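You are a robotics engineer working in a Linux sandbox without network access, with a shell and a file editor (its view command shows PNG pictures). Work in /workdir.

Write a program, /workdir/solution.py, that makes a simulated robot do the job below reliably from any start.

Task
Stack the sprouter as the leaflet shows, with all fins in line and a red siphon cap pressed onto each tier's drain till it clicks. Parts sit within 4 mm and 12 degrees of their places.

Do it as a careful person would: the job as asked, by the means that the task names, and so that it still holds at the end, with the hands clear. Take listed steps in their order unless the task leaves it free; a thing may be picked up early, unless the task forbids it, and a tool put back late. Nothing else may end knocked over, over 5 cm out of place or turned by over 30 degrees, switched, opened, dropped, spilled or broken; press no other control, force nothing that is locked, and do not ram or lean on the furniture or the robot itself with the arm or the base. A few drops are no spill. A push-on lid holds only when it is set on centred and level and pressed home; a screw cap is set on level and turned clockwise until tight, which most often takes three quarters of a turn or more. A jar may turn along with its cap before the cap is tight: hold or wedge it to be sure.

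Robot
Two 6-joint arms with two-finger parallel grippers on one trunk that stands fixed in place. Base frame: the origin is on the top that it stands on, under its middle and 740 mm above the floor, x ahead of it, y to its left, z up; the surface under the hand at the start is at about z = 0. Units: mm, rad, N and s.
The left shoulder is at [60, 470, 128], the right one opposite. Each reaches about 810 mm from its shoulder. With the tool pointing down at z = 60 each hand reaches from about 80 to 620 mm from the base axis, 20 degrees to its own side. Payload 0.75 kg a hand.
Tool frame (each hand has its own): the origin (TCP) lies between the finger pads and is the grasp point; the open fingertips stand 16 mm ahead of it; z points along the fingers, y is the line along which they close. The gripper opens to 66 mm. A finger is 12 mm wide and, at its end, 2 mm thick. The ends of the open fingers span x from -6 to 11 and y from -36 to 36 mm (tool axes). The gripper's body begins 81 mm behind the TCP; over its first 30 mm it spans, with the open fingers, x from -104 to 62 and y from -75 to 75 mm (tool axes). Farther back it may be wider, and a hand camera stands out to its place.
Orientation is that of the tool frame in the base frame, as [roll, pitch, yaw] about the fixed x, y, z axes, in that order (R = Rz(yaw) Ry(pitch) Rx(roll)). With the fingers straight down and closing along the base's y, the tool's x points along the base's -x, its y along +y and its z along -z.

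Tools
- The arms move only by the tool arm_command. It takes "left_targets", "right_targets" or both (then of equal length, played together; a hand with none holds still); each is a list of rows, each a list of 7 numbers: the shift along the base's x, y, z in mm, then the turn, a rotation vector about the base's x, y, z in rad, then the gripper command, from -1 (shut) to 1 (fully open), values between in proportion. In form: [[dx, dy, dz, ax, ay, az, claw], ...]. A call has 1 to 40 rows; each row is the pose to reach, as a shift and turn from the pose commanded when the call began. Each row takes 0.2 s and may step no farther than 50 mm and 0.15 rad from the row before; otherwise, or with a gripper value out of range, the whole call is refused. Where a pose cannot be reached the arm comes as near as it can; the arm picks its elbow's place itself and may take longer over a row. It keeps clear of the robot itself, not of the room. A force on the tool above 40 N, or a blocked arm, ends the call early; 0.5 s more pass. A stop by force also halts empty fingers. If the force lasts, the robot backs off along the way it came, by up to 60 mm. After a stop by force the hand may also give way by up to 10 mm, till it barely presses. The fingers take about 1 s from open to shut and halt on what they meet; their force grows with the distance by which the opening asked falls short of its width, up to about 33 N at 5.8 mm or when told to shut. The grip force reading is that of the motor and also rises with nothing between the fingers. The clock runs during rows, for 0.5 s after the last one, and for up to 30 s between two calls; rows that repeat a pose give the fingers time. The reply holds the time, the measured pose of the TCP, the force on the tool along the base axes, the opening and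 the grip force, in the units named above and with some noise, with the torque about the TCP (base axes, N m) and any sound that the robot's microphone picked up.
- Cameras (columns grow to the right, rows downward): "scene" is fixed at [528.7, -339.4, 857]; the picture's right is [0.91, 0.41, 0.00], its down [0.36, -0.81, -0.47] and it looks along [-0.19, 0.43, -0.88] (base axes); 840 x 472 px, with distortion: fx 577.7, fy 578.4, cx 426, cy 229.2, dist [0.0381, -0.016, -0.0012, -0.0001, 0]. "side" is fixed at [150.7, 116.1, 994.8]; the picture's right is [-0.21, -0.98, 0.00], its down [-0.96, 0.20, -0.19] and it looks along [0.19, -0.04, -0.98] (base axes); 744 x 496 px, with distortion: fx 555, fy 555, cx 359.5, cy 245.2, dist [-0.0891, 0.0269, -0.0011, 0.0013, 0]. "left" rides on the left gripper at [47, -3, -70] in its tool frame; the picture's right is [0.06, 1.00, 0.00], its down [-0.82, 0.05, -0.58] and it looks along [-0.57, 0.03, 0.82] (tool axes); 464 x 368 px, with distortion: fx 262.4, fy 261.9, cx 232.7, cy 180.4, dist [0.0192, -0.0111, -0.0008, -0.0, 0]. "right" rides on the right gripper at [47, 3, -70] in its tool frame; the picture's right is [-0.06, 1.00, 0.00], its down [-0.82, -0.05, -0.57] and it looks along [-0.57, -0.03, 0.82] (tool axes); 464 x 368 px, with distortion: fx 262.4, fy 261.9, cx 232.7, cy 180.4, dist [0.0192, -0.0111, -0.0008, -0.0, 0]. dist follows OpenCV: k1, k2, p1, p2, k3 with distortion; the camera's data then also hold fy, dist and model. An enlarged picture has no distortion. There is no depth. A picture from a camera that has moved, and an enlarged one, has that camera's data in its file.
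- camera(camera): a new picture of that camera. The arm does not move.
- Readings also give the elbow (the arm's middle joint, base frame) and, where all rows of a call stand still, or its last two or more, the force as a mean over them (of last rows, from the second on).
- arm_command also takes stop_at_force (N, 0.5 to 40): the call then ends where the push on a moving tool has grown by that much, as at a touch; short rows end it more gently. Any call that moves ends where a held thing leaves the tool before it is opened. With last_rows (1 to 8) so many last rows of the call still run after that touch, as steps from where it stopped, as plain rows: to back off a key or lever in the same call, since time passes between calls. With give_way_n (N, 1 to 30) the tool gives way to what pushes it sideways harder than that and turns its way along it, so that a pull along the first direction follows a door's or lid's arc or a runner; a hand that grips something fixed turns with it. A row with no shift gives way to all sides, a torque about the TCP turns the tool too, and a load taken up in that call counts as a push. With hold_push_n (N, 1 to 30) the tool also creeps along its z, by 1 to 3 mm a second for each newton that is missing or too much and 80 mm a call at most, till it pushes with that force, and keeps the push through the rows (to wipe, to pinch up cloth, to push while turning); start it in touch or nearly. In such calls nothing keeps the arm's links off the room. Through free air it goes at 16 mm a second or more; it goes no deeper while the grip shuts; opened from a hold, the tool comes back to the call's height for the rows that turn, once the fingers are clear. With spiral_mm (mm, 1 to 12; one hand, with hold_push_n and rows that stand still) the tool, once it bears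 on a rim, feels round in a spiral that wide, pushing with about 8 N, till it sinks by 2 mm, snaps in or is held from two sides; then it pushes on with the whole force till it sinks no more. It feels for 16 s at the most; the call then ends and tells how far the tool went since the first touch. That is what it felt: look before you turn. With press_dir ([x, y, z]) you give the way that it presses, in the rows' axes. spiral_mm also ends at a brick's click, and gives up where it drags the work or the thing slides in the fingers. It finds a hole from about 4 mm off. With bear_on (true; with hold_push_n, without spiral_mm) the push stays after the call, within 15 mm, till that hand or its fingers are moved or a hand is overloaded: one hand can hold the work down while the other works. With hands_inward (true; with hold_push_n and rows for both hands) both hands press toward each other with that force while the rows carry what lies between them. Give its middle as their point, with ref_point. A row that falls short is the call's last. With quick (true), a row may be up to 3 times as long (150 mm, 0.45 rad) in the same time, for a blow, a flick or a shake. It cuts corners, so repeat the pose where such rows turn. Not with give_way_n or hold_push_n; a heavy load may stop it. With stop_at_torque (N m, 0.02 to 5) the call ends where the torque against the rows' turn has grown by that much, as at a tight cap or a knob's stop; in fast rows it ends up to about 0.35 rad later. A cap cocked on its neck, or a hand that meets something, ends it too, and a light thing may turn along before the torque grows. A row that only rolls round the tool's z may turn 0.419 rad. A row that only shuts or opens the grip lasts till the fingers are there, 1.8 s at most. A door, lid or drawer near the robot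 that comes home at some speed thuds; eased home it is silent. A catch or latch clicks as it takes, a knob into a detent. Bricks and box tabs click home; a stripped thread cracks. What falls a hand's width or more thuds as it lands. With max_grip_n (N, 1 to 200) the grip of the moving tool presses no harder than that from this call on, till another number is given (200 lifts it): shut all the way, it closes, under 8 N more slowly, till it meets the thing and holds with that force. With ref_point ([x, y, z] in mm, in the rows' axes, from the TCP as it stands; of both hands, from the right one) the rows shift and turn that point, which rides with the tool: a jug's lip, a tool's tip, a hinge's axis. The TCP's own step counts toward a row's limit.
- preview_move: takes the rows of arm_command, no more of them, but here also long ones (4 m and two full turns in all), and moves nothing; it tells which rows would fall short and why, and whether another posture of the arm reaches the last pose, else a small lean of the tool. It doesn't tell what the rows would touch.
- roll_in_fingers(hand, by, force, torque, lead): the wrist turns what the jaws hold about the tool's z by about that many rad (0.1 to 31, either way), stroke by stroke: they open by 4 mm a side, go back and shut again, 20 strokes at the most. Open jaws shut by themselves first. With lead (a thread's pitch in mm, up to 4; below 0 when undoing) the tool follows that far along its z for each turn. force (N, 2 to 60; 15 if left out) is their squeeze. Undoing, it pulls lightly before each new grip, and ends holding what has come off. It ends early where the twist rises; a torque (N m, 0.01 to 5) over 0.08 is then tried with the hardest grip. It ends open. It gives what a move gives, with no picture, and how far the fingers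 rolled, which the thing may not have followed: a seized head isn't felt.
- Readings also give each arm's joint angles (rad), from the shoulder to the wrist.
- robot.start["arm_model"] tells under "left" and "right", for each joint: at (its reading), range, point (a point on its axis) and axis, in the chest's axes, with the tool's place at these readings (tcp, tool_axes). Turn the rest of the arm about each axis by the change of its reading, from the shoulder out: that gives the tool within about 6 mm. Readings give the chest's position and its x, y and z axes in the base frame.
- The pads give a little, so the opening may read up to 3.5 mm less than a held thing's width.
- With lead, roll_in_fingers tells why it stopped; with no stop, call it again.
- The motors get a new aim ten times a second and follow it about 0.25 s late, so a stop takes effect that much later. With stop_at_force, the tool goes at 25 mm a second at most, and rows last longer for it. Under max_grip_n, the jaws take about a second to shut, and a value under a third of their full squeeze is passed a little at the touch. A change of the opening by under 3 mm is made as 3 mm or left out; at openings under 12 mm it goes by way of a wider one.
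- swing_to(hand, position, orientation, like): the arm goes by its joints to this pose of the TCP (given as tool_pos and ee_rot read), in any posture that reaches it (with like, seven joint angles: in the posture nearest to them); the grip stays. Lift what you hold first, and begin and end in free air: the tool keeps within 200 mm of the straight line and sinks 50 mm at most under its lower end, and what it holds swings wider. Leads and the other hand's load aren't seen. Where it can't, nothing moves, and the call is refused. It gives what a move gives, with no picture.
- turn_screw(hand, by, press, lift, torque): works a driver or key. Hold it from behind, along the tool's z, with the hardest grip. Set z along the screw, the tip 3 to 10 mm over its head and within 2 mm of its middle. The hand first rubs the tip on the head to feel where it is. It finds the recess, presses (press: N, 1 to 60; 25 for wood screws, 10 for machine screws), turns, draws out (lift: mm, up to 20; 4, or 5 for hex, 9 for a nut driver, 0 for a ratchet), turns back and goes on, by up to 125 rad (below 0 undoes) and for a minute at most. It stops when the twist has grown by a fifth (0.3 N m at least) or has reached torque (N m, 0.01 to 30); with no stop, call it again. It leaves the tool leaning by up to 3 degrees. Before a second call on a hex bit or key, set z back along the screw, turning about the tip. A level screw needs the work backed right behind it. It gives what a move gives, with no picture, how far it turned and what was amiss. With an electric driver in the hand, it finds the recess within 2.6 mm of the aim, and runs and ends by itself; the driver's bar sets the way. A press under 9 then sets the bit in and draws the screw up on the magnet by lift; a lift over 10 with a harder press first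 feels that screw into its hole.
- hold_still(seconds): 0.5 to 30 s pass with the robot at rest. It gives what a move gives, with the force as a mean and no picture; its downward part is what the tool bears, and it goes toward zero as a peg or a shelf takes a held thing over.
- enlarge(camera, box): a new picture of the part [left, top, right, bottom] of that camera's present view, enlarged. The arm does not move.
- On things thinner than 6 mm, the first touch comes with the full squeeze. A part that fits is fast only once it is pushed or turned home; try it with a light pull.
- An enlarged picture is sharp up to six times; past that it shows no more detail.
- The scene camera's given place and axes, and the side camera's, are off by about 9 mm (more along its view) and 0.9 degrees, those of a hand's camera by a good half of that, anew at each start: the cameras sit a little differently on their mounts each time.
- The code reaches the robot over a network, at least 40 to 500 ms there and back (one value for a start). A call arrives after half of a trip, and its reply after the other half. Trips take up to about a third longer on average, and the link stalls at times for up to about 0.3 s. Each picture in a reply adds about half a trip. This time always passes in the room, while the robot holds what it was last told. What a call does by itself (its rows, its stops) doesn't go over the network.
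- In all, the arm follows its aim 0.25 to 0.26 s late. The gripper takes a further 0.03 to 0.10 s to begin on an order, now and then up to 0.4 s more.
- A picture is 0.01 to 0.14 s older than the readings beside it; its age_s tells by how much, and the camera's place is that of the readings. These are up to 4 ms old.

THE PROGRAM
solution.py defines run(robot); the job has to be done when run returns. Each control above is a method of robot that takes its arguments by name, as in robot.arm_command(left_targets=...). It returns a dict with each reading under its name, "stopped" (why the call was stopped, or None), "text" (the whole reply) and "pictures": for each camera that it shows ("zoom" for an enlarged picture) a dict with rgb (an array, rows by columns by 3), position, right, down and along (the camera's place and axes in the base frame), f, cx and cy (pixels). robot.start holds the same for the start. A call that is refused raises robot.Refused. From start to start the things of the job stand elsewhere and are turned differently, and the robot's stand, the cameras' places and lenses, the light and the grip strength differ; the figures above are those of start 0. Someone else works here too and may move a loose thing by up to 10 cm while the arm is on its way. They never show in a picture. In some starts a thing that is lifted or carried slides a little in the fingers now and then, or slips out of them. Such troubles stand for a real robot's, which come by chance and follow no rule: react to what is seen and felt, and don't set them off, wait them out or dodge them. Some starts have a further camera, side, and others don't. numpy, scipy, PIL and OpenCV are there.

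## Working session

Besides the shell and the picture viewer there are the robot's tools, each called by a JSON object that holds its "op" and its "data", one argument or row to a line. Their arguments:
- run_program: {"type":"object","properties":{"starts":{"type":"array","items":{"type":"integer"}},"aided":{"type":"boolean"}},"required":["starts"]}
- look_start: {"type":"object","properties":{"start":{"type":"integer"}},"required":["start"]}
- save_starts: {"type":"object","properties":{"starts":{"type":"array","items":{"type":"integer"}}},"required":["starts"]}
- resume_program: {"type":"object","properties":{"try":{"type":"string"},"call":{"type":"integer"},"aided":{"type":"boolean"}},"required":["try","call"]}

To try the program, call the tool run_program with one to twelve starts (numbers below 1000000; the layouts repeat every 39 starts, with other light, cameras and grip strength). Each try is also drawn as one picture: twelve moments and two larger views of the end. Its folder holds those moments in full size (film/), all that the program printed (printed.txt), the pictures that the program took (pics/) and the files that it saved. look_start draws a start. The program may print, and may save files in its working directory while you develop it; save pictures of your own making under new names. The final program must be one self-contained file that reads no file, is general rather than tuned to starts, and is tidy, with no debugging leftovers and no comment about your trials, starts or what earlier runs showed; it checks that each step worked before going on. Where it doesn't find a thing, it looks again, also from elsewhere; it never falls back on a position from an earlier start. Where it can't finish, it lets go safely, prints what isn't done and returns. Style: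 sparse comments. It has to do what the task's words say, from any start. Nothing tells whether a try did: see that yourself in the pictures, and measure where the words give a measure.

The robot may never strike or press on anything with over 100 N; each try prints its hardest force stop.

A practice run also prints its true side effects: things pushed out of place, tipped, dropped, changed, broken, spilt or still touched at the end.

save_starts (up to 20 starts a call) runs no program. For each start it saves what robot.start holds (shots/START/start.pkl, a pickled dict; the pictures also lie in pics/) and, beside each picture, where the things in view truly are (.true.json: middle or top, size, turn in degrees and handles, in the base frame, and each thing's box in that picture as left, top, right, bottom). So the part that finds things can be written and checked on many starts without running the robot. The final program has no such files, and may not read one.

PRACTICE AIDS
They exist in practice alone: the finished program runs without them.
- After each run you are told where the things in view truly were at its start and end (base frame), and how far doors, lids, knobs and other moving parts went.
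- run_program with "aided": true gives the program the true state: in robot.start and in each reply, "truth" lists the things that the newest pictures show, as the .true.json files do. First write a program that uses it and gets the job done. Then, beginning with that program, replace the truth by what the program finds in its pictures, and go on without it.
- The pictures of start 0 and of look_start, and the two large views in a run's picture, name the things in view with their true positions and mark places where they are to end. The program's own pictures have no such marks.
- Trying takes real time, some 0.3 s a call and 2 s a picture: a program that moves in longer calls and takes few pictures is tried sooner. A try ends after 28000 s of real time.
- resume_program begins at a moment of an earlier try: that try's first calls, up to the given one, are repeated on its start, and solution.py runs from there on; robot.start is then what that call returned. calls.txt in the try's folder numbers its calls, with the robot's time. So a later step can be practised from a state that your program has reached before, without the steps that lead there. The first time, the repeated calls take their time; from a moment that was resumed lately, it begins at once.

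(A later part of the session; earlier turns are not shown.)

```bash
cd /workdir; cat src/p0_base.py; cat src/p1_vision.py
```

```text
"""Stacks the sprouter: dish, green tier, cap, yellow tier, cap, teal tier, cap, lid.

Lengths are in mm and angles in rad. The arms and cameras are first calibrated on the
parts themselves; every pose after that is measured again just before it is used.
"""
import itertools
import math

import cv2
import numpy as np
from scipy.optimize import least_squares
from scipy.spatial.transform import Rotation

DEG = math.pi / 180
UP = np.array([0.0, 0.0, 1.0])

# A part's frame has its origin under its axis and x toward the fin.
TIERS = ("green", "yellow", "teal")
RADIUS, WALL_RADIUS, FOOT_RADIUS, FOOT = 64.0, 62.5, 58.5, 6.0
HEIGHT = {"dish": 40.0, "green": 42.0, "yellow": 42.0, "teal": 42.0, "lid": 10.0}
FIN_END, FIN_HALF, FIN_LOW, FIN_HIGH = 86.0, 3.8, 15.0, 39.3
DRAIN_ANGLE = {"green": 180 * DEG, "yellow": -60 * DEG, "teal": 60 * DEG}
DRAIN_OFFSET, DRAIN_TOP, DRAIN_SEAT, TIER_FLOOR = 31.0, 18.0, 6.0, 4.0
KNOB_RADIUS, KNOB_TOP, VENT_RING = 10.0, 34.0, 38.0
# A cap's frame has its origin in its middle and z toward the closed end.
CAP_RADIUS, CAP_HALF = 9.0, 12.5
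LEAFLET_HALF_WIDTH, LEAFLET_HALF_DEPTH, LEAFLET_HEIGHT = 210.0, 96.5, 265.0

SHOULDER = {"left": np.array([60.0, 470.0, 128.0]), "right": np.array([60.0, -470.0, 128.0])}
UPPER_ARM, FOREARM, HAND, ELBOW_SET = 305.94, 300.0, 199.8, 0.1974
FULL_GAP, TIP = 66.0, 16.0


class Trouble(Exception):
    """A step went wrong in a way that a new attempt may mend."""


def rot_x(a):
    c, s = math.cos(a), math.sin(a)
    return np.array([[1, 0, 0], [0, c, -s], [0, s, c]])


def rot_y(a):
    c, s = math.cos(a), math.sin(a)
    return np.array([[c, 0, s], [0, 1, 0], [-s, 0, c]])


def rot_z(a):
    c, s = math.cos(a), math.sin(a)
    return np.array([[c, -s, 0], [s, c, 0], [0, 0, 1]])


def turn(vector):
    return cv2.Rodrigues(np.array(vector, float))[0]


def turn_vector(rot):
    return Rotation.from_matrix(rot).as_rotvec()


def norm(v):
    return np.linalg.norm(v, axis=-1)


def unit(v):
    return v / (norm(v)[..., None] + 1e-12)


def wrap(angle, period=2 * math.pi):
    return (angle + period / 2) % period - period / 2


def bearing(v):
    return math.atan2(v[1], v[0])


def ray(angle):
    return np.array([math.cos(angle), math.sin(angle), 0.0])


def circle(radius, z, count=72):
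    a = np.arange(count) * 2 * math.pi / count
    return np.c_[radius * np.cos(a), radius * np.sin(a), np.full(count, z)]


def grid(*ranges):
    return np.array(list(itertools.product(*ranges)), float)


class Pose:
    def __init__(self, pos=(0, 0, 0), rot=np.eye(3)):
        self.pos, self.rot = np.array(pos, float), np.array(rot, float)

    def __matmul__(self, other):
        return Pose(self.apply(other.pos), self.rot @ other.rot)

    def apply(self, points):
        return np.asarray(points) @ self.rot.T + self.pos

    def local(self, points):
        return (np.asarray(points) - self.pos) @ self.rot

    def inverse(self):
        return Pose(-self.pos @ self.rot, self.rot.T)

    def shifted(self, shift):
        return Pose(self.pos + shift, self.rot)

    def nudged(self, six):
        return Pose(self.pos + six[:3], turn(six[3:]) @ self.rot)

    @property
    def yaw(self):
        return bearing(self.rot[:, 0])

    @property
    def axis(self):
        return self.rot[:, 2]

    @property
    def tilt(self):
        return math.acos(np.clip(self.rot[2, 2], -1, 1))


def upright(pos, yaw=0.0):
    return Pose(pos, rot_z(yaw))


def tool_down(yaw, lean=0.0):
    """Tool pointing down with its camera looking toward yaw, its tip leaning that way."""
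    return rot_z(yaw) @ rot_y(-lean) @ np.diag([-1.0, 1.0, -1.0])


def links(hand, q):
    """Tool pose, elbow and wrist for six joint angles."""
    waist = rot_z(q[0])
    elbow = SHOULDER[hand] + waist @ rot_y(q[1] + ELBOW_SET)[:, 2] * UPPER_ARM
    forearm = waist @ rot_y(q[1] + q[2])
    wrist = elbow + forearm[:, 2] * FOREARM
    rot = forearm @ rot_z(q[3]) @ rot_y(q[4]) @ rot_z(q[5])
    return Pose(wrist + rot[:, 2] * HAND, rot), elbow, wrist


def forward(hand, q):
    return links(hand, q)[0]


def inverse(hand, pose):
    """Joint angles with the elbow up; out of reach, those of the stretched arm."""
    w = pose.pos - pose.axis * HAND - SHOULDER[hand]
    d = min(max(math.hypot(*w), 20.0), UPPER_ARM + FOREARM - 1e-6)
    waist, line = math.atan2(w[1], w[0]), math.atan2(math.hypot(w[0], w[1]), w[2])
    upper = line - math.acos((UPPER_ARM ** 2 + d * d - FOREARM ** 2) / (2 * UPPER_ARM * d))
    fore = line + math.acos((FOREARM ** 2 + d * d - UPPER_ARM ** 2) / (2 * FOREARM * d))
    m = (rot_z(waist) @ rot_y(fore)).T @ pose.rot
    return np.array([waist, upper - ELBOW_SET, fore - upper + ELBOW_SET, math.atan2(m[1, 2], m[0, 2]),
                     math.acos(min(max(m[2, 2], -1), 1)), math.atan2(m[2, 1], -m[2, 0])])


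# ---------------------------------------------------------------- pictures

def ramp(x, low, high):
    return np.clip((x - low) / (high - low), 0, 1)


def tint(rgb):
    """Log colour ratios and a little brightness: nearly blind to shadows."""
    log = np.log(rgb + 8)
    return np.stack([log[..., 0] - log[..., 1], log[..., 1] - log[..., 2], 0.3 * log.mean(-1)], -1)


def likeness(colour, rgb):
    t = tint(rgb)
    a, b, light = t[..., 0], t[..., 1], rgb.max(-1)
    if colour == "yellow":
        return ramp(b - 1.3 * a, 0.22, 0.42) * ramp(a, -0.18, -0.06) * ramp(b, 0.3, 0.5)
    if colour == "green":
        return ramp(-a, 0.04, 0.16) * ramp(b + 0.55 * a, 0.0, 0.14)
    if colour == "teal":
        return ramp(-a, 0.1, 0.25) * ramp(-b - 0.55 * a, -0.1, 0.02)
    if colour == "red":
        return ramp(a - b, 0.12, 0.42) * ramp(a, 0.3, 0.55)
    if colour == "white":
        return ramp(-np.abs(a - 0.03), -0.2, -0.12) * ramp(-b, -0.4, -0.26) * ramp(light, 70, 110)
    return ramp(-light, -125, -85) * ramp(-np.hypot(a, b), -0.65, -0.4)


def finger_shape(side, gap, length):
    corners = [(x * (6 + slope * back), side * (gap / 2 + y), TIP - back)
               for back in (0, length) for x, slope in ((1, FINGER[0]), (-1, FINGER[1]))
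               for y in (FINGER[2] * back, 2 + FINGER[3] * back)]
    return np.array(corners)


FINGER = [0.27, 0.27, 0.07, 0.33]


class View:
    """A picture, its camera's pose and the pixels that the fingers hide."""

    def __init__(self, picture, pose):
        self.pose = pose
        self.rgb = cv2.GaussianBlur(picture["rgb"].astype(np.float32), (0, 0), 0.7)
        self.focal = np.array([picture["f"], picture.get("fy", picture["f"])])
        self.centre = np.array([picture["cx"], picture["cy"]])
        self.dist = picture.get("dist")
        self.open = np.zeros(self.rgb.shape[:2], np.float32)
        self.open[3:-3, 3:-3] = 1

    def project(self, points, pose=None):
        p = (pose or self.pose).local(points)
        depth = np.maximum(p[..., 2], 1.0)
        x, y = np.clip(p[..., 0] / depth, -20, 20), np.clip(p[..., 1] / depth, -20, 20)
        if self.dist is not None:
            k1, k2, p1, p2 = self.dist[:4]
            r2 = np.minimum(x * x + y * y, 1.6)
            gain = 1 + k1 * r2 + k2 * r2 * r2
            x, y = (x * gain + 2 * p1 * x * y + p2 * (r2 + 2 * x * x),
                    y * gain + 2 * p2 * x * y + p1 * (r2 + 2 * y * y))
        return np.stack([x, y], -1) * self.focal + self.centre

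    def onto_level(self, pixel, z):
        """The point at height z that shows at this pixel."""
        aim = np.array(pixel, float)
        for _ in range(3):
            way = self.pose.rot @ np.r_[(aim - self.centre) / self.focal, 1]
            aim += pixel - self.project(self.pose.pos + 500 * way)
        return self.pose.pos + way * (z - self.pose.pos[2]) / min(way[2], -1e-3)

    def scale(self, point):
        """Pixels per mm at this point."""
        return self.focal[0] / max(self.pose.local(point)[2], 1.0)

    def sample(self, pixels, image=None):
        image = self.rgb if image is None else image
        flat = pixels.reshape(-1, 2).astype(np.float32)
        padded = np.resize(flat, (len(flat) // 1024 + 1, 1024, 2))
        values = cv2.remap(image, padded, None, cv2.INTER_LINEAR).reshape(-1, *image.shape[2:])
        return values[:len(flat)].reshape(pixels.shape[:-1] + image.shape[2:])

    def shows(self, pixels):
        return self.sample(pixels, self.open) > 0.99

    def cover(self, points):
        mask = np.zeros(self.open.shape, np.uint8)
        cv2.fillConvexPoly(mask, cv2.convexHull(np.round(self.project(points)).astype(np.int32)), 1)
        return mask

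    def hide(self, points, margin=3):
        self.open[cv2.dilate(self.cover(points), np.ones((2 * margin + 1,) * 2, np.uint8)) > 0] = 0


def given_pose(picture):
    u, _, v = np.linalg.svd(np.c_[picture["right"], picture["down"], picture["along"]])
    return Pose(picture["position"], u @ v)


# ---------------------------------------------------------------- fitting shapes to edges

def body_shape(name):
    if name == "dish":
        return np.r_[circle(RADIUS, 1.5), circle(RADIUS, HEIGHT[name])]
    low = 7.5 if name == "lid" else FOOT
    return np.r_[circle(FOOT_RADIUS, 0), circle(RADIUS, low), circle(RADIUS, HEIGHT[name])]


def colour_of(name):
    return "white" if name in ("dish", "lid") else name


FIN_SHAPE = grid((RADIUS - 1, FIN_END - 0.4), (0.3 - FIN_HALF, FIN_HALF - 0.3), (FIN_LOW, FIN_HIGH))
KNOB_SHAPE = np.r_[circle(KNOB_RADIUS, 10, 24), circle(KNOB_RADIUS, KNOB_TOP - 2, 24),
                   circle(KNOB_RADIUS - 2, KNOB_TOP, 24)]
CAP_SHAPE = np.r_[circle(CAP_RADIUS - 0.1, -CAP_HALF, 36), circle(CAP_RADIUS - 0.1, CAP_HALF - 3, 36),
                  circle(CAP_RADIUS - 2.6, CAP_HALF, 36)]


def shapes_of(name, whole=True):
    """The convex pieces of a thing, each with its colour."""
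    if name == "cap":
        return [(CAP_SHAPE, "red")]
    extra = (KNOB_SHAPE, "green") if name == "lid" else (FIN_SHAPE, colour_of(name))
    return [(body_shape(name), colour_of(name))] + [extra] * whole


def silhouette(view, shape, pose, count):
    """Evenly spaced points of a convex shape's outline, their pixels and outward normals."""
    flat = view.project(pose.apply(shape))
    order = cv2.convexHull(flat.astype(np.float32), returnPoints=False)[:, 0]
    after = np.roll(order, -1)
    sides = flat[after] - flat[order]
    run = np.r_[0, np.cumsum(norm(sides))]
    at = (np.arange(count) + 0.5) * run[-1] / count
    k = np.clip(np.searchsorted(run, at) - 1, 0, len(order) - 1)
    share = ((at - run[k]) / (run[k + 1] - run[k] + 1e-9))[:, None]
    points = shape[order[k]] * (1 - share) + shape[after[k]] * share
    return points, view.project(pose.apply(points)), unit(sides[k][:, ::-1] * [1, -1])


def outline(view, shapes, pose, count):
    """The visible outline of a thing: (points, pixels, normals, colour) for each piece."""
    hulls = [cv2.convexHull(view.project(pose.apply(shape)).astype(np.float32)) for shape, _ in shapes]
    pieces = []
    for i, (shape, colour) in enumerate(shapes):
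        points, pixels, normals = silhouette(view, shape, pose, count if i == 0 else count // 2)
        keep = view.shows(pixels)
        for hull, (_, other) in zip(hulls[:i] + hulls[i + 1:], shapes[:i] + shapes[i + 1:]):
            if i == 0 or other == colour:
                keep &= [cv2.pointPolygonTest(hull, (float(u), float(v)), True) < -2 for u, v in pixels]
        pieces.append((points[keep], pixels[keep], normals[keep], colour))
    return pieces


def find_edges(view, pixels, normals, colour, reach):
    """Where along each normal the colour ends, and whether there is such an edge."""
    steps = np.arange(-round(reach) - 3, round(reach) + 3.1, 0.5)
    along = pixels[:, None] + steps[None, :, None] * normals[:, None]
    rgb = view.sample(along)
    t, like = tint(rgb), likeness(colour, rgb)
    contrast = norm(t[:, 8:-4] - t[:, 4:-8])
    inside, outside = np.maximum(like[:, 1:-11], like[:, 3:-9]), like[:, 10:-2]
    score = np.minimum(contrast, 0.25 + 0.25 * contrast) * (0.15 + inside) * (1.2 - 0.8 * outside)
    score *= view.shows(along[:, 6:-6])
    best = score.argmax(1)
    rows = np.arange(len(best))
    step = rgb[rows, best + 10] - rgb[rows, best + 2]
    slope = np.maximum(((rgb[:, 2:] - rgb[:, :-2]) * step[:, None]).sum(2), 0) ** 2
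    slope *= np.abs(np.arange(slope.shape[1]) - (best + 5)[:, None]) <= 3
    shift = (slope * steps[1:-1]).sum(1) / (slope.sum(1) + 1e-9)
    found = (score[rows, best] > 0.025) & (best > 0) & (best < score.shape[1] - 1)
    return pixels + shift[:, None] * normals, found


class Edges:
    """Edge pixels that were matched to points on a thing's outline."""

    def __init__(self, view, shapes, pose, reach, count=120):
        rows, self.sought, self.full = [np.zeros((0, 7))], 0, count
        for points, pixels, normals, colour in outline(view, shapes, pose, count):
            if len(points):
                edge, found = find_edges(view, pixels, normals, colour, reach)
                rows.append(np.c_[points, edge, normals][found])
                self.sought += len(points)
        self.view, self.rows = view, np.vstack(rows)

    def misfit(self, pose, camera=None):
        pixels = self.view.project(pose.apply(self.rows[:, :3]), camera)
        return ((pixels - self.rows[:, 3:5]) * self.rows[:, 5:]).sum(1)

    def agreement(self, pose, camera=None, within=1.0):
        """The share of the visible outline that lies on an edge."""
        if self.sought < 0.15 * self.full:
            return 0.0
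        return (np.abs(self.misfit(pose, camera)) < within).sum() / self.sought


def solve(misfit, spread, softness, start=None):
    """Robust least squares in pixels, each unknown held to zero by its spread."""
    spread = np.array(spread, float)
    x = np.zeros(len(spread)) if start is None else start / spread
    for _ in range(6):
        r = misfit(x * spread)
        jac = np.array([(misfit((x + 1e-3 * e) * spread) - r) * 1e3 for e in np.eye(len(x))]).T
        weighted = jac.T / (1 + (r / softness) ** 2) / max(softness, 0.6) ** 2
        step = np.linalg.solve(weighted @ jac + np.eye(len(x)), -weighted @ r - x)
        x += step
        if np.abs(step).max() < 2e-3:
            break
    return x * spread


def fit_pose(view, shapes, guess, spread, reach):
    """Refines a pose; spread says how far it may shift and turn along the guess's axes."""
    def placed(x):
        return guess @ Pose(x[:3], turn(x[3:]))

    x = np.zeros(6)
    for pixels in (reach, reach, max(reach / 2, 3), max(reach / 4, 2), 2, 2):
        edges = Edges(view, shapes, placed(x), pixels)
        if len(edges.rows) < 12:
            return guess, 0.0
        x = solve(lambda y: edges.misfit(placed(y)), spread, 0.2 * pixels, x)
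    return placed(x), edges.agreement(placed(x), within=max(1.0, 0.25 * view.scale(guess.pos)))


# ---------------------------------------------------------------- finding things

def body_scores(view, name, centres):
    """How well a part's body would match the picture at each of these places."""
    colour, top = colour_of(name), HEIGHT[name]
    low = 7.5 if name == "lid" else 3.0
    spokes = circle(1, 0, 32)
    facing = (view.pose.pos - centres) @ spokes.T > RADIUS
    rim = centres[:, None] + RADIUS * spokes + np.where(facing, low, top)[..., None] * UP
    pixels = view.project(rim)
    outward = unit(view.project(rim + spokes) - pixels)
    span = np.maximum(3.5 * view.focal[0] / norm(rim - view.pose.pos), 2.0)[..., None] * outward
    inner, outer = view.sample(pixels - span), view.sample(pixels + span)
    seen = view.shows(pixels - span) & view.shows(pixels + span)
    match = (ramp(norm(tint(inner) - tint(outer)), 0.03, 0.16) * likeness(colour, inner)
             * (1 - 0.5 * likeness(colour, outer)))
    score = (match * seen).sum(1) / np.maximum(seen.sum(1), 20)
    if colour == "white":
        middle = view.project(centres[:, None] + np.r_[circle(5, 26, 4), [[0, 0, 30]]])
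        knob = likeness("green", view.sample(middle)).max(1)
        plate = likeness("white", view.sample(view.project(centres[:, None] + circle(50, top, 8)))).mean(1)
        score *= (0.3 + 0.7 * (knob if name == "lid" else 1 - knob)) * (0.4 + 0.6 * plate)
    return score


def find_body(view, name, middle, half_size, z=0.0):
    """The best place for a part within a box, refined on its edges, and how well it fits."""
    centres = grid(*(np.arange(m - h, m + h + 1, 3.0) for m, h in zip(middle[:2], half_size)), [z])
    probes = view.project(centres[:, None] + circle(WALL_RADIUS - 1, HEIGHT[name], 6))
    centres = centres[(likeness(colour_of(name), view.sample(probes)) > 0.3).sum(1) >= 2]
    if not len(centres):
        return None, 0.0
    scores = np.concatenate([body_scores(view, name, c) for c in np.array_split(centres, len(centres) // 4000 + 1)])
    if scores.max() < 0.3:
        return None, 0.0
    guess = upright(centres[scores.argmax()])
    pose, agreement = fit_pose(view, shapes_of(name, False), guess, [5, 5, 3, 0.01, 0.01, 1e-6],
                               max(4.0, 5 * view.scale(guess.pos)))
    return pose, min(agreement, 1.6 * scores.max())


def find_fin(view, name, pose):
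    """The pose turned about its axis so that the fin matches, or None."""
    colour, shapes = colour_of(name), shapes_of(name)
    span = max(1.5, 1.5 * view.scale(pose.pos))
    body = cv2.dilate(view.cover(pose.apply(shapes[0][0])), np.ones((5, 5), np.uint8)).astype(np.float32)
    scores = []
    for yaw in np.arange(0, 360, 1.5) * DEG:
        _, pixels, normals = silhouette(view, FIN_SHAPE, pose @ upright([0, 0, 0], yaw), 40)
        seen = view.shows(pixels) & (view.sample(pixels, body) < 0.01)
        inner, outer = view.sample(pixels - span * normals), view.sample(pixels + span * normals)
        match = (ramp(norm(tint(inner) - tint(outer)), 0.03, 0.16) * likeness(colour, inner)
                 * (1 - 0.5 * likeness(colour, outer)))
        scores.append((match * seen).sum() / max(seen.sum(), 12))
    if max(scores) < 0.38:
        return None
    return pose @ upright([0, 0, 0], np.argmax(scores) * 1.5 * DEG)


def find_vents(view, pose):
    """The lid's pose turned so that its ring of eight vents matches."""
    angles = np.arange(-22, 23) * DEG
    rings = [pose.apply(circle(VENT_RING, HEIGHT["lid"], 8) @ rot_z(a).T) for a in angles]
    light = view.sample(view.project(np.array(rings))).sum(-1)
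    return pose @ upright([0, 0, 0], angles[(light / np.median(light + 1, 0)).sum(1).argmin()])


def red_spots(view, z=CAP_RADIUS):
    """Places at this height where a red blob of a cap's size shows, the reddest first."""
    mask = ((likeness("red", view.rgb) > 0.5) & (view.open > 0)).astype(np.uint8)
    mask = cv2.morphologyEx(mask, cv2.MORPH_CLOSE, np.ones((3, 3), np.uint8))
    spots = []
    for contour in cv2.findContours(mask, cv2.RETR_EXTERNAL, cv2.CHAIN_APPROX_SIMPLE)[0]:
        moments = cv2.moments(cv2.convexHull(contour))
        if moments["m00"] < 12:
            continue
        pixel = np.array([moments["m10"], moments["m01"]]) / moments["m00"]
        spot = view.onto_level(pixel, z)
        slant = view.pose.local(spot)[2] / norm(spot - view.pose.pos)
        area = moments["m00"] * slant / view.scale(spot) ** 2
        t = tint(view.sample(pixel + grid((-1, 0, 1), (-1, 0, 1)) * math.sqrt(moments["m00"]) / 4))
        redness = np.percentile(t[:, 0] - t[:, 1], 75)
        if 130 < area < 720 and redness > 0.4:
            spots.append((redness, spot))
    return [spot for _, spot in sorted(spots, key=lambda s: -s[0])]


def lying_cap(pos, heading):
    """A cap on its side with its closed end toward heading; its x points down."""
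    return Pose(pos, rot_z(heading) @ rot_y(math.pi / 2))


def fit_cap(view, near, floor):
    """Tries a cap lying in all directions and standing on either end; best pose and its fit."""
    spots = [s for s in red_spots(view, floor + CAP_RADIUS) if norm((s - near)[:2]) < 30]
    if not spots:
        return None, 0.0
    spot = min(spots, key=lambda s: norm(s - near))
    high = view.onto_level(view.project(spot), floor + CAP_HALF)
    guesses = [(lying_cap(spot, h * 30 * DEG), [1.5, 4, 4, 0.4, 0.01, 1e-6]) for h in range(12)]
    guesses += [(Pose(high, rot_x(a)), [4, 4, 1.5, 0.01, 0.01, 1e-6]) for a in (0, math.pi)]
    best = (math.inf, None, 0.0)
    for guess, spread in guesses:
        pose, agreement = fit_pose(view, shapes_of("cap"), guess, spread, 3.5 * view.scale(spot))
        edges = Edges(view, shapes_of("cap"), pose, max(3.0, 2 * view.scale(spot)))
        misses = np.minimum(np.abs(edges.misfit(pose)) / view.scale(spot), 1.0)
        cost = (misses.sum() + edges.sought - len(misses)) / max(edges.sought, 1)
        cost += 0.01 * abs(pose.pos[2] - guess.pos[2])
        if agreement > 0 and cost < best[0]:
            best = (cost, pose, agreement)
    return best[1:]


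def find_leaflet(views):
    """Pose of the standing leaflet, with x pointing away from its printed face."""
    w, d, h = LEAFLET_HALF_WIDTH, LEAFLET_HALF_DEPTH, LEAFLET_HEIGHT
    slope = unit(np.array([d, 0, h]))
    border = [([-d, y, 0], -slope) for y in np.linspace(-w + 15, w - 15, 10)]
    border += [([0, y, h], slope) for y in np.linspace(-w + 15, w - 15, 6)]
    border += [([-d + d * t, side * w, h * t], [0, side, 0]) for t in np.linspace(0.05, 0.9, 8) for side in (-1, 1)]
    points, outward = (np.array(column, float) for column in zip(*border))
    whites = [likeness("white", view.rgb) for view in views]

    def best_of(places, span):
        total = np.zeros(len(places))
        for yaw in np.unique(places[:, 2]):
            rows = places[:, 2] == yaw
            origins = (places[rows] * [1, 1, 0])[:, None]
            for view, white in zip(views, whites):
                inner, outer = (view.project(origins + (points + s * outward) @ rot_z(yaw).T) for s in (-span, span))
                step = view.sample(inner, white) - view.sample(outer, white)
                total[rows] += (step * view.shows(inner) * view.shows(outer)).sum(1)
        return places[total.argmax()], total.max()

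    (x, y, yaw), _ = best_of(grid(range(500, 820, 14), range(-300, 500, 14), np.arange(-30, 31, 6) * DEG), 12)
    (x, y, yaw), score = best_of(grid(x + np.arange(-15, 16, 3), y + np.arange(-15, 16, 3),
                                      yaw + np.arange(-4, 5) * DEG), 5)
    return upright([x, y, 0], yaw) if score > 8 else None
```

```bash
cd /workdir; cat dev.py kin.py jgo.py lib.py fit0.py err1.py zs.py mont.py tr.py; ls runs; ls runs/007_start3 runs/007_start3/pics | head -60
```

```text
import numpy as np, time, pickle, math
from scipy.spatial.transform import Rotation as Rot
LOG=[]
def rec(tag,r):
    LOG.append((tag,{k:v for k,v in r.items() if k!='arm_model' or tag=='start'}))
    return r
def dump():
    pickle.dump(LOG,open('log.pkl','wb'))
def pose(r,h): return np.array(r[h+'_tool_pos'],float),Rot.from_euler('xyz',r[h+'_ee_rot']).as_matrix()
def tool(yaw,tilt=0):
    return (Rot.from_euler('z',yaw,degrees=True)*Rot.from_euler('y',-tilt,degrees=True)).as_matrix()@np.diag([-1.,1,-1])
class D:
    def __init__(s,robot):
        s.robot=robot;s.r=rec('start',robot.start)
        s.cmd={h:pose(s.r,h) for h in('left','right')};s.g={'left':1,'right':1}
    def go(s,h,p=None,R=None,g=None,step=30,hold=1,tag='',**kw):
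        p0,R0=s.cmd[h]
        p=p0 if p is None else np.array(p,float);R=R0 if R is None else R
        if g is not None:s.g[h]=g
        rv=Rot.from_matrix(R@R0.T).as_rotvec();d=p-p0
        n=max(1,int(np.ceil(max(np.linalg.norm(d)/step,np.linalg.norm(rv)/0.13))))
        rows=[[*(d*min(1,k/n)),*(rv*min(1,k/n)),s.g[h]] for k in range(1,n+1+hold)]
        t=time.time()
        s.r=rec(tag,s.robot.arm_command(**{h+'_targets':[[float(x) for x in r] for r in rows]},**kw))
        s.cmd[h]=(p,R)
        q,Q=pose(s.r,h)
        print(tag,h,'t',s.r['t'],'err',np.round(q-p,1),np.round(np.degrees(Rot.from_matrix(Q@R.T).as_rotvec()),2),'F',s.r[h+'_force'],'gap',s.r[h+'_finger_gap'],s.r['stopped'],list(s.r.get('pictures',{})),round(time.time()-t,2))
        return s.r
    def zoom(s,c,box,tag=''):
        return rec('zoom'+tag,s.robot.enlarge(camera=c,box=box))
    def pic(s,c,tag=''):
        return rec('pic'+tag,s.robot.camera(camera=c))['pictures'][c]
    def zoomat(s,c,P,half,tag=''):
        p=s.pic(c,tag)
        v=np.array(P,float)-p['position'];z=v@p['along']
        u=p['cx']+p['f']*(v@p['right'])/z;w=p['cy']+p['f']*(v@p['down'])/z;k=p['f']*half/z
        H,W=p['rgb'].shape[:2]
        box=[int(max(0,u-k)),int(max(0,w-k*H/W)),int(min(W,u+k)),int(min(H,w+k*H/W))]
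        try: return s.zoom(c,box,tag)
        except Exception as e: print('zoom',e,box)
UPPER,FORE,HAND,ELBOW_OFFSET=305.94,300.0,199.8,0.1974
SH={'left':np.array([60.,470,128]),'right':np.array([60.,-470,128])}
def rx(a):
    c,s=math.cos(a),math.sin(a);return np.array([[1,0,0],[0,c,-s],[0,s,c]])
def ry(a):
    c,s=math.cos(a),math.sin(a);return np.array([[c,0,s],[0,1,0],[-s,0,c]])
def rz(a):
    c,s=math.cos(a),math.sin(a);return np.array([[c,-s,0],[s,c,0],[0,0,1]])
def fk(h,q):
    A=rz(q[0]);E=SH[h]+A@ry(q[1]+ELBOW_OFFSET)[:,2]*UPPER
    F=A@ry(q[1]+q[2]);W=E+F[:,2]*FORE
    R=F@rz(q[3])@ry(q[4])@rz(q[5])
    return W+R[:,2]*HAND,R,E,W
def ik(h,p,R):
    w=p-R[:,2]*HAND-SH[h];d=np.linalg.norm(w)
    if d>UPPER+FORE-1 or d<60:return None
    a=math.atan2(w[1],w[0]);b=math.atan2(math.hypot(w[0],w[1]),w[2])
    u=b-math.acos((UPPER**2+d*d-FORE**2)/(2*UPPER*d));f=b+math.acos((FORE**2+d*d-UPPER**2)/(2*FORE*d))
    M=(rz(a)@ry(f)).T@R
    return np.array([a,u-ELBOW_OFFSET,f-u+ELBOW_OFFSET,math.atan2(M[1,2],M[0,2]),math.acos(np.clip(M[2,2],-1,1)),math.atan2(M[2,1],-M[2,0])])
def jgo(d,h,p,R,g=None,hold=1,tag=''):
    q1=ik(h,np.array(p,float),R)
    if g is not None:d.g[h]=g
    q0=ik(h,*d.cmd[h])
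    n=1
    while True:
        P=[fk(h,q0+(q1-q0)*k/n)[:2] for k in range(n+1)]
        if all(np.linalg.norm(a[0]-b[0])<45 and Rot.from_matrix(a[1]@b[1].T).magnitude()<.14 for a,b in zip(P,P[1:])):break
        n+=1
    P=P[1:]
    while P:
        c,P=P[:17],P[17:]
        if not P:c+=[c[-1]]*hold
        p0,R0=d.cmd[h]
        rows=[[float(x) for x in(*(a-p0),*Rot.from_matrix(b@R0.T).as_rotvec(),d.g[h])] for a,b in c]
        d.r=d.robot.arm_command(**{h+'_targets':rows})
        d.cmd[h]=c[-1]
        if d.r['stopped'] or 'reach' in d.r['text']:
            print('PROBLEM',d.r['text']);raise SystemExit
    d.r['cmd']=d.cmd[h];d.r['hand']=h
    rec('move'+tag,d.r)
import glob,pickle,time,json,sys
for _f in sorted(glob.glob('/workdir/src/p[0-9]*.py')): exec(compile(open(_f).read(),_f,'exec'))
from mont import load,mont,save
from tr import truth
np.set_printoptions(precision=2,suppress=True,linewidth=170)
NAME={'drip dish':('dish',(0,-11),-90),'wheat tier':('green',(0,-11),-90),'lentil tier':('yellow',(-6.5,0),150),'radish tier':('teal',(6.5,0),30),'sprouter lid':('lid',(0,0),0)}
def true_parts(T):
    o={}
    for t in T:
        if t['name'] in NAME:
            n,off,fin=NAME[t['name']];a=t['yaw']*DEG
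            o[n]=upright(np.r_[t['centre'][:2],t['foot_top_z'][0]]-rot_z(a)@np.r_[off,0],a+fin*DEG)
    return o
def draw(view,things,scale=1):
    im=cv2.resize(np.clip(view.rgb*(.6+.4*view.open[...,None]),0,255).astype(np.uint8),None,fx=scale,fy=scale)
    for shapes,pose in things:
        for pts,pix,nr,c in outline(view,shapes,pose,90):
            for u,v in pix: cv2.circle(im,(int(round((u+.5)*scale-.5)),int(round((v+.5)*scale-.5))),1,(255,0,255) if c!='red' else (0,255,255),-1)
    return im
from ov import *
from scipy.optimize import least_squares
def campose(p): return np.array(p['position']),np.c_[p['right'],p['down'],p['along']]
def ortho(R):
    u,_,v=np.linalg.svd(R);return u@v
def proj(p,C,R,X):
    Y=(X-C)@R;x=Y[:,0]/Y[:,2];y=Y[:,1]/Y[:,2]
    d=p.get('dist')
    if d is not None:
        k1,k2,p1,p2,k3=d;r2=np.minimum(x*x+y*y,2);g=1+k1*r2+k2*r2*r2
        x,y=x*g+2*p1*x*y+p2*(r2+2*x*x),y*g+p1*(r2+2*y*y)+2*p2*x*y
    return np.c_[p['cx']+p['f']*x,p['cy']+p.get('fy',p['f'])*y]
G=dict(R=64,H=42,h0=6,Rd=64,Hd=40,hd=1,Rl=64,Hl=10,hl=7)
def dims(n,G):
    return (G['Rd'],G['hd'],G['Hd']) if n=='drip dish' else (G['Rl'],G['hl'],G['Hl']) if n=='sprouter lid' else (G['R'],G['h0'],G['H'])
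def sil(A,C,N=72):
    out=[]
    for i,(n,(c,a)) in enumerate(A.items()):
        t=np.arange(N)*2*np.pi/N;u=np.c_[np.cos(t),np.sin(t)]
        face=((C[:2]-c-64*u)*u).sum(1)>0
        out.append(np.c_[np.full(N,i),t,~face])
    return np.vstack(out)
def pts(A,S,G,dt=0):
    c=np.array([v[0] for v in A.values()]);D=np.array([dims(n,G) for n in A]);i=S[:,0].astype(int)
    t=S[:,1]+dt
    return np.c_[c[i,0]+D[i,0]*np.cos(t),c[i,1]+D[i,0]*np.sin(t),np.where(S[:,2]>0,D[i,2],D[i,1])]
def feat(rgb):
    f=cv2.GaussianBlur(rgb.astype(np.float32),(0,0),.7)
    return np.dstack([f,])
def samp(F,P):
    return cv2.remap(F,P[...,0].astype(np.float32),P[...,1].astype(np.float32),cv2.INTER_LINEAR,borderMode=cv2.BORDER_REPLICATE)
def fingermask(p):
    m=np.zeros(p['rgb'].shape[:2],np.uint8)
    cv2.fillPoly(m,[np.array([[0,165],[135,116],[153,118],[154,155],[75,368],[0,368]]),np.array([[464,190],[342,128],[322,130],[318,165],[365,368],[464,368]])],1)
    return cv2.dilate(m,np.ones((15,15),np.uint8))
def chroma(f):
    l=np.log(f+12);return np.stack([l[...,0]-l[...,1],l[...,1]-l[...,2],.25*l.mean(-1)],-1)
def fitcam(p,A,G,show=False):
    C,R=campose(p);R=ortho(R);F=feat(p['rgb']);M=fingermask(p);H,W=M.shape
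    def geo(C,R):
        S=sil(A,C);X=pts(A,S,G);ok=(X-C)@R[:,2]>40
        S=S[ok];u=proj(p,C,R,pts(A,S,G));t=proj(p,C,R,pts(A,S,G,.01))-u;n=np.c_[t[:,1],-t[:,0]];n/=np.linalg.norm(n,axis=1)[:,None]+1e-9
        ok=(u[:,0]>5)&(u[:,0]<W-6)&(u[:,1]>5)&(u[:,1]<H-6)
        S,u,n,t=S[ok],u[ok],n[ok],t[ok];ok=(M[u[:,1].astype(int),u[:,0].astype(int)]==0)
        return S[ok],u[ok],n[ok]
    K=chroma(F);best=None
    S,u,n=geo(C,R)
    if len(S)<60:return None
    gx=cv2.Sobel(K,cv2.CV_32F,1,0)/8;gy=cv2.Sobel(K,cv2.CV_32F,0,1)/8
    gx=cv2.GaussianBlur(gx,(0,0),1.2);gy=cv2.GaussianBlur(gy,(0,0),1.2)
    X=pts(A,S,G);cand=[(a,b,c) for a in np.arange(-4.5,4.6,.5) for b in np.arange(-4.5,4.6,.5) for c in np.arange(-4,4.1,1)]
    U=np.array([proj(p,C,R@Rot.from_rotvec(w,degrees=True).as_matrix(),X) for w in cand])
    e=np.linalg.norm(samp(gx,U)*n[:,0,None]+samp(gy,U)*n[:,1,None],axis=2);sc=np.minimum(e,.08).sum(1)
    R=R@Rot.from_rotvec(cand[sc.argmax()],degrees=True).as_matrix()
    for k,s in((7,3),(5,2),(4,1),(3,.6),(2.5,.4),(2,.3)):
        S,u,n=geo(C,R);o=np.arange(-k-1,k+1.01,.25)
        pr=samp(F,u[:,None]+o[None,:,None]*n[:,None])
        c=chroma(pr);g=np.linalg.norm(c[:,4:]-c[:,:-4],axis=2);j=g[:,2:-2].argmax(1)+2
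        ii=np.arange(len(j));st=g[ii,j]
        # refine on linear colour step
        a=pr[ii,np.clip(j+2-8,0,len(o)-1)];b=pr[ii,np.clip(j+2+8,0,len(o)-1)];dv=b-a
        gl=((pr[:,4:]-pr[:,:-4])*dv[:,None]).sum(2);w=np.maximum(gl,0)**2*(np.abs(np.arange(gl.shape[1])-j[:,None])<=6)
        off=(w*o[2:-2]).sum(1)/(w.sum(1)+1e-9)
        ok=(st>.05)&(j>2)&(j<g.shape[1]-3);q=u+off[:,None]*n
        S,q,n=S[ok],q[ok],n[ok];X=pts(A,S,G)
        if len(S)<40:return None
        f=lambda x:((proj(p,C+x[:3],R@Rot.from_rotvec(x[3:]/300).as_matrix(),X)-q)*n).sum(1)
        r=least_squares(f,np.zeros(6),loss='cauchy',f_scale=s);C=C+r.x[:3];R=R@Rot.from_rotvec(r.x[3:]/300).as_matrix()
    inl=np.abs(r.fun)<.8
    cov=np.linalg.inv(r.jac.T@r.jac)
    return dict(C=C,R=R,S=S,q=q,n=n,inl=inl.sum(),tot=len(S),med=np.median(np.abs(r.fun)),sd=np.sqrt(np.diag(cov)).max())
if __name__=='__main__':
    import sys
    G.update(eval(sys.argv[1]) if len(sys.argv)>1 else {})
    out={}
    for s in(3,10,28):
        L=pickle.load(open(f'runs/006_start{s}/log.pkl','rb'));A=axes(s);out[s]=[]
        for t,r in L:
            if t=='move':m=r
            if t in('picleft','picright'):
                p=r['pictures'][t[3:]];f=fitcam(p,A,G)
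                if f:
                    f.update(p=p,m=m,h=t[3:]);out[s].append(f)
        print(s,len(out[s]),np.median([f['med'] for f in out[s]]),np.median([f['inl']/f['tot'] for f in out[s]]))
    pickle.dump(out,open('cal.pkl','wb'))
from fit0 import *
np.set_printoptions(precision=2,suppress=True,linewidth=170)
out=pickle.load(open('cal.pkl','rb'));geo=pickle.load(open('geo.pkl','rb'))
def ev(w):return Rot.from_rotvec(w).as_matrix()
def jaxes(h,q):
    p,R,E,W=fk(h,q);A=rz(q[0]);F=A@ry(q[1]+q[2])
    return [(SH[h],np.array([0,0,1.])),(SH[h],A[:,1]),(E,A[:,1]),(W,F[:,2]),(W,(F@rz(q[3]))[:,1]),(W,R[:,2])]
def grav(h,q):
    p,R,E,W=fk(h,q);ax=jaxes(h,q)
    ms=[(0,0,p),(1,.8,(SH[h]+E)/2+(E-SH[h])*.2),(2,.7,(E+W)/2),(4,.3,W+R[:,2]*40),(5,.55,W+R[:,2]*95-R[:,0]*20)]
    return np.array([sum(np.cross(c-o,[0,0,-9.81e-3*m])@a for k,m,c in ms if k>=j) for j,(o,a) in enumerate(ax)])
def data(s,h):
    D=[];g,A=geo[s];prev=None
    for f in out[s]:
        if f['h']!=h:continue
        p,R=pose(f['m'],h);q=ik(h,p,R);dq=q-prev if prev is not None else q*0;prev=q
        if f['inl']<80 or f['inl']<.7*f['tot']:continue
        C0,R0=campose(f['p']);R0=ortho(R0);X=pts(A,f['S'],g)
        fn=lambda x:((proj(f['p'],f['C']+x[:3],ev(x[3:]/300)@f['R'],X)-f['q'])*f['n']).sum(1)
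        r=least_squares(fn,np.zeros(6),loss='cauchy',f_scale=.3)
        C=f['C']+r.x[:3];Rc=ev(r.x[3:]/300)@f['R']
        Wt=np.linalg.cholesky(np.linalg.inv(np.linalg.inv(r.jac.T@r.jac)*.8**2+np.diag([.3**2]*6))).T
        D.append(dict(q=q,qc=ik(h,*f['m']['cmd']),dq=dq,p=p,R=R,C0=C0,R0=R0,C=C,Rc=Rc,W=Wt,g=grav(h,q)))
    return D
def fit(D,h,terms,show=False):
    nm=[];sd=[]
    T={'mount':[4]*3+[.02]*3,'off':[.03]*6,'sag':[.01]*6,'back':[.01]*6,'base':[5]*3+[.02]*3,'len':[3]*2,'gain':[.02]*6,'lag':[.5]*6,'tcp':[5]*3+[.03]*3,'sin':[.02]*12,'sin2':[.02]*12}
    idx={};k=0
    for t in terms:idx[t]=slice(k,k+len(T[t]));k+=len(T[t]);sd+=T[t]
    sd=np.array(sd)
    def model(x,d):
        v=lambda t:x[idx[t]] if t in idx else np.zeros(len(T[t]))
        q=d['q']+v('off')+v('sag')*d['g']+v('back')*np.sign(d['dq'])+v('gain')*(d['q']-[0,0,1.5,0,1.5,0])+v('lag')*(d['q']-d['qc'])+v('sin')[:6]*np.sin(d['q'])+v('sin')[6:]*np.cos(d['q'])+v('sin2')[:6]*np.sin(2*d['q'])+v('sin2')[6:]*np.cos(2*d['q'])
        p,R,E,W=fk(h,q);p=p+v('len')[0]*(E-SH[h])/300+v('len')[1]*(W-E)/300
        B=ev(v('base')[3:]);p=SH[h]+B@(p-SH[h])+v('base')[:3];R=B@R
        R=ev(v('tcp')[3:])@R;p=p+v('tcp')[:3]
        c=d['R'].T@(d['C0']-d['p']);M=d['R'].T@d['R0']
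        return p+R@(c+v('mount')[:3]),R@ev(v('mount')[3:])@M
    def raw(x):
        o=[]
        for d in D:
            C,R=model(x,d);o.append(np.r_[C-d['C'],Rot.from_matrix(R@d['Rc'].T).as_rotvec()*300])
        return np.array(o)
    r=least_squares(lambda y:np.r_[np.concatenate([d['W']@e for d,e in zip(D,raw(y*sd))]),y],np.zeros(k),loss='soft_l1')
    e=raw(r.x*sd)
    print(f"{'+'.join(terms):40s} cost {r.cost/len(D):6.2f} med|dC| {np.median(np.linalg.norm(e[:,:3],axis=1)):.2f} med ang {np.median(np.linalg.norm(e[:,3:],axis=1))/300*57.3:.2f}")
    if show:
        for t in terms:
            v=(r.x*sd)[idx[t]];print('    ',t,np.where(np.array(T[t])<.1,np.degrees(v),v))
    return e
if __name__=='__main__':
  for s,h in((3,'left'),(10,'left'),(28,'left')):
    D=data(s,h);print(s,h,len(D))
    for terms in(['mount'],['mount','off'],['mount','tcp'],['mount','off','sag'],['mount','off','back'],['mount','off','gain'],['mount','off','lag'],['mount','off','base','len'],['mount','off','tcp'],['mount','off','sag','back','tcp'],['mount','off','sag','back','base','len','gain','lag']):
        fit(D,h,terms,len(terms)>4)
import sys,glob
from mont import *
run=sorted(glob.glob('runs/*'))[-1] if sys.argv[1]=='last' else glob.glob(f'runs/{sys.argv[1]}*')[0]
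fs=sorted(glob.glob(run+'/pics/'+sys.argv[2]))
sl=slice(*[int(x) if x else None for x in sys.argv[6].split(':')]) if len(sys.argv)>6 else slice(None)
fs=fs[sl]
ims=[]
for f in fs:
    im=cv2.imread(f)[:,:,::-1].copy();cv2.putText(im,f.split('/')[-1][:-4],(3,14),0,.5,(255,0,255),1);ims.append(im)
print(run,len(fs))
save('v/a.png',mont(ims,int(sys.argv[3]),int(sys.argv[4]),int(sys.argv[5])))
import sys,pickle,cv2,numpy as np
def load(s): return pickle.load(open(f'shots/{s}/start.pkl','rb'))
def mont(ims,cols,w,h):
    rows=(len(ims)+cols-1)//cols
    M=np.zeros((rows*h,cols*w,3),np.uint8)
    for i,im in enumerate(ims):
        s=min(w/im.shape[1],h/im.shape[0])
        im=cv2.resize(im,None,fx=s,fy=s,interpolation=cv2.INTER_AREA if s<1 else cv2.INTER_CUBIC)[:h,:w]
        M[i//cols*h:i//cols*h+im.shape[0],i%cols*w:i%cols*w+im.shape[1]]=im
    return M
def save(n,im): cv2.imwrite(n,im[:,:,::-1])
if __name__=='__main__':
    for k in range(0,40,6):
        ims=[]
        for s in range(k,min(k+6,40)):
            im=load(s)['pictures']['scene']['rgb'].copy()
            cv2.putText(im,str(s),(5,25),0,1,(255,0,255),2);ims.append(im)
        save(f'v/sc{k}.png',mont(ims,2,840,472))
    for s in range(40):
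        d=load(s);p=d['pictures']
        print(s,[(c,p[c]['rgb'].shape[:2],np.round(p[c]['position']).tolist(),p[c]['f']) for c in p if c in('scene','side')],p['left']['rgb'].shape[:2],p['left']['f'],d['chest position'])
import json,glob
def truth(s):
    T={}
    for f in glob.glob(f'shots/{s}/pics/*.true.json'):
        for t in json.load(open(f))['things']:
            T[(t['name'],tuple(t['centre']))]=t
    return list(T.values())
if __name__=='__main__':
    for s in range(40):
        T=truth(s)
        o=[]
        for n in ['drip dish','wheat tier','lentil tier','radish tier','sprouter lid','siphon cap','shallow foil pan']:
            for t in T:
                if t['name']==n: o.append(f"{n[:3]}({t['centre'][0]:.0f},{t['centre'][1]:.0f},{t['yaw']:.0f}"+(f",t{t['tilt']}" if n=='siphon cap' and t['tilt']!=90 else '')+")")
        print(s,' '.join(o))
    names={}
    for s in range(40):
        for t in truth(s): names.setdefault(t['name'],set()).add(tuple(t['size']))
    for n in names: print(n,list(names[n])[:8])
003_start3
004_start0
005_start0
006_start10
006_start28
006_start3
007_start3
008_start10
008_start3
runs/007_start3:
calls.txt
film
film.png
log.pkl
pics
printed.txt
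solution.py

runs/007_start3/pics:
000_left.json
000_left.png
000_right.json
000_right.png
000_scene.json
000_scene.png
000_side.json
000_side.png
006_right.json
006_right.png
007_zoom.json
007_zoom.png
008_right.json
008_right.png
009_zoom.json
009_zoom.png
011_right.json
011_right.png
012_zoom.json
012_zoom.png
013_right.json
013_right.png
014_zoom.json
014_zoom.png
019_right.json
019_right.png
020_zoom.json
020_zoom.png
021_right.json
021_right.png
022_zoom.json
022_zoom.png
024_right.json
024_right.png
025_zoom.json
025_zoom.png
026_right.json
026_right.png
027_zoom.json
027_zoom.png
031_left.json
031_left.png
032_zoom.json
032_zoom.png
034_left.json
034_left.png
035_zoom.json
035_zoom.png
038_left.json
038_left.png
```

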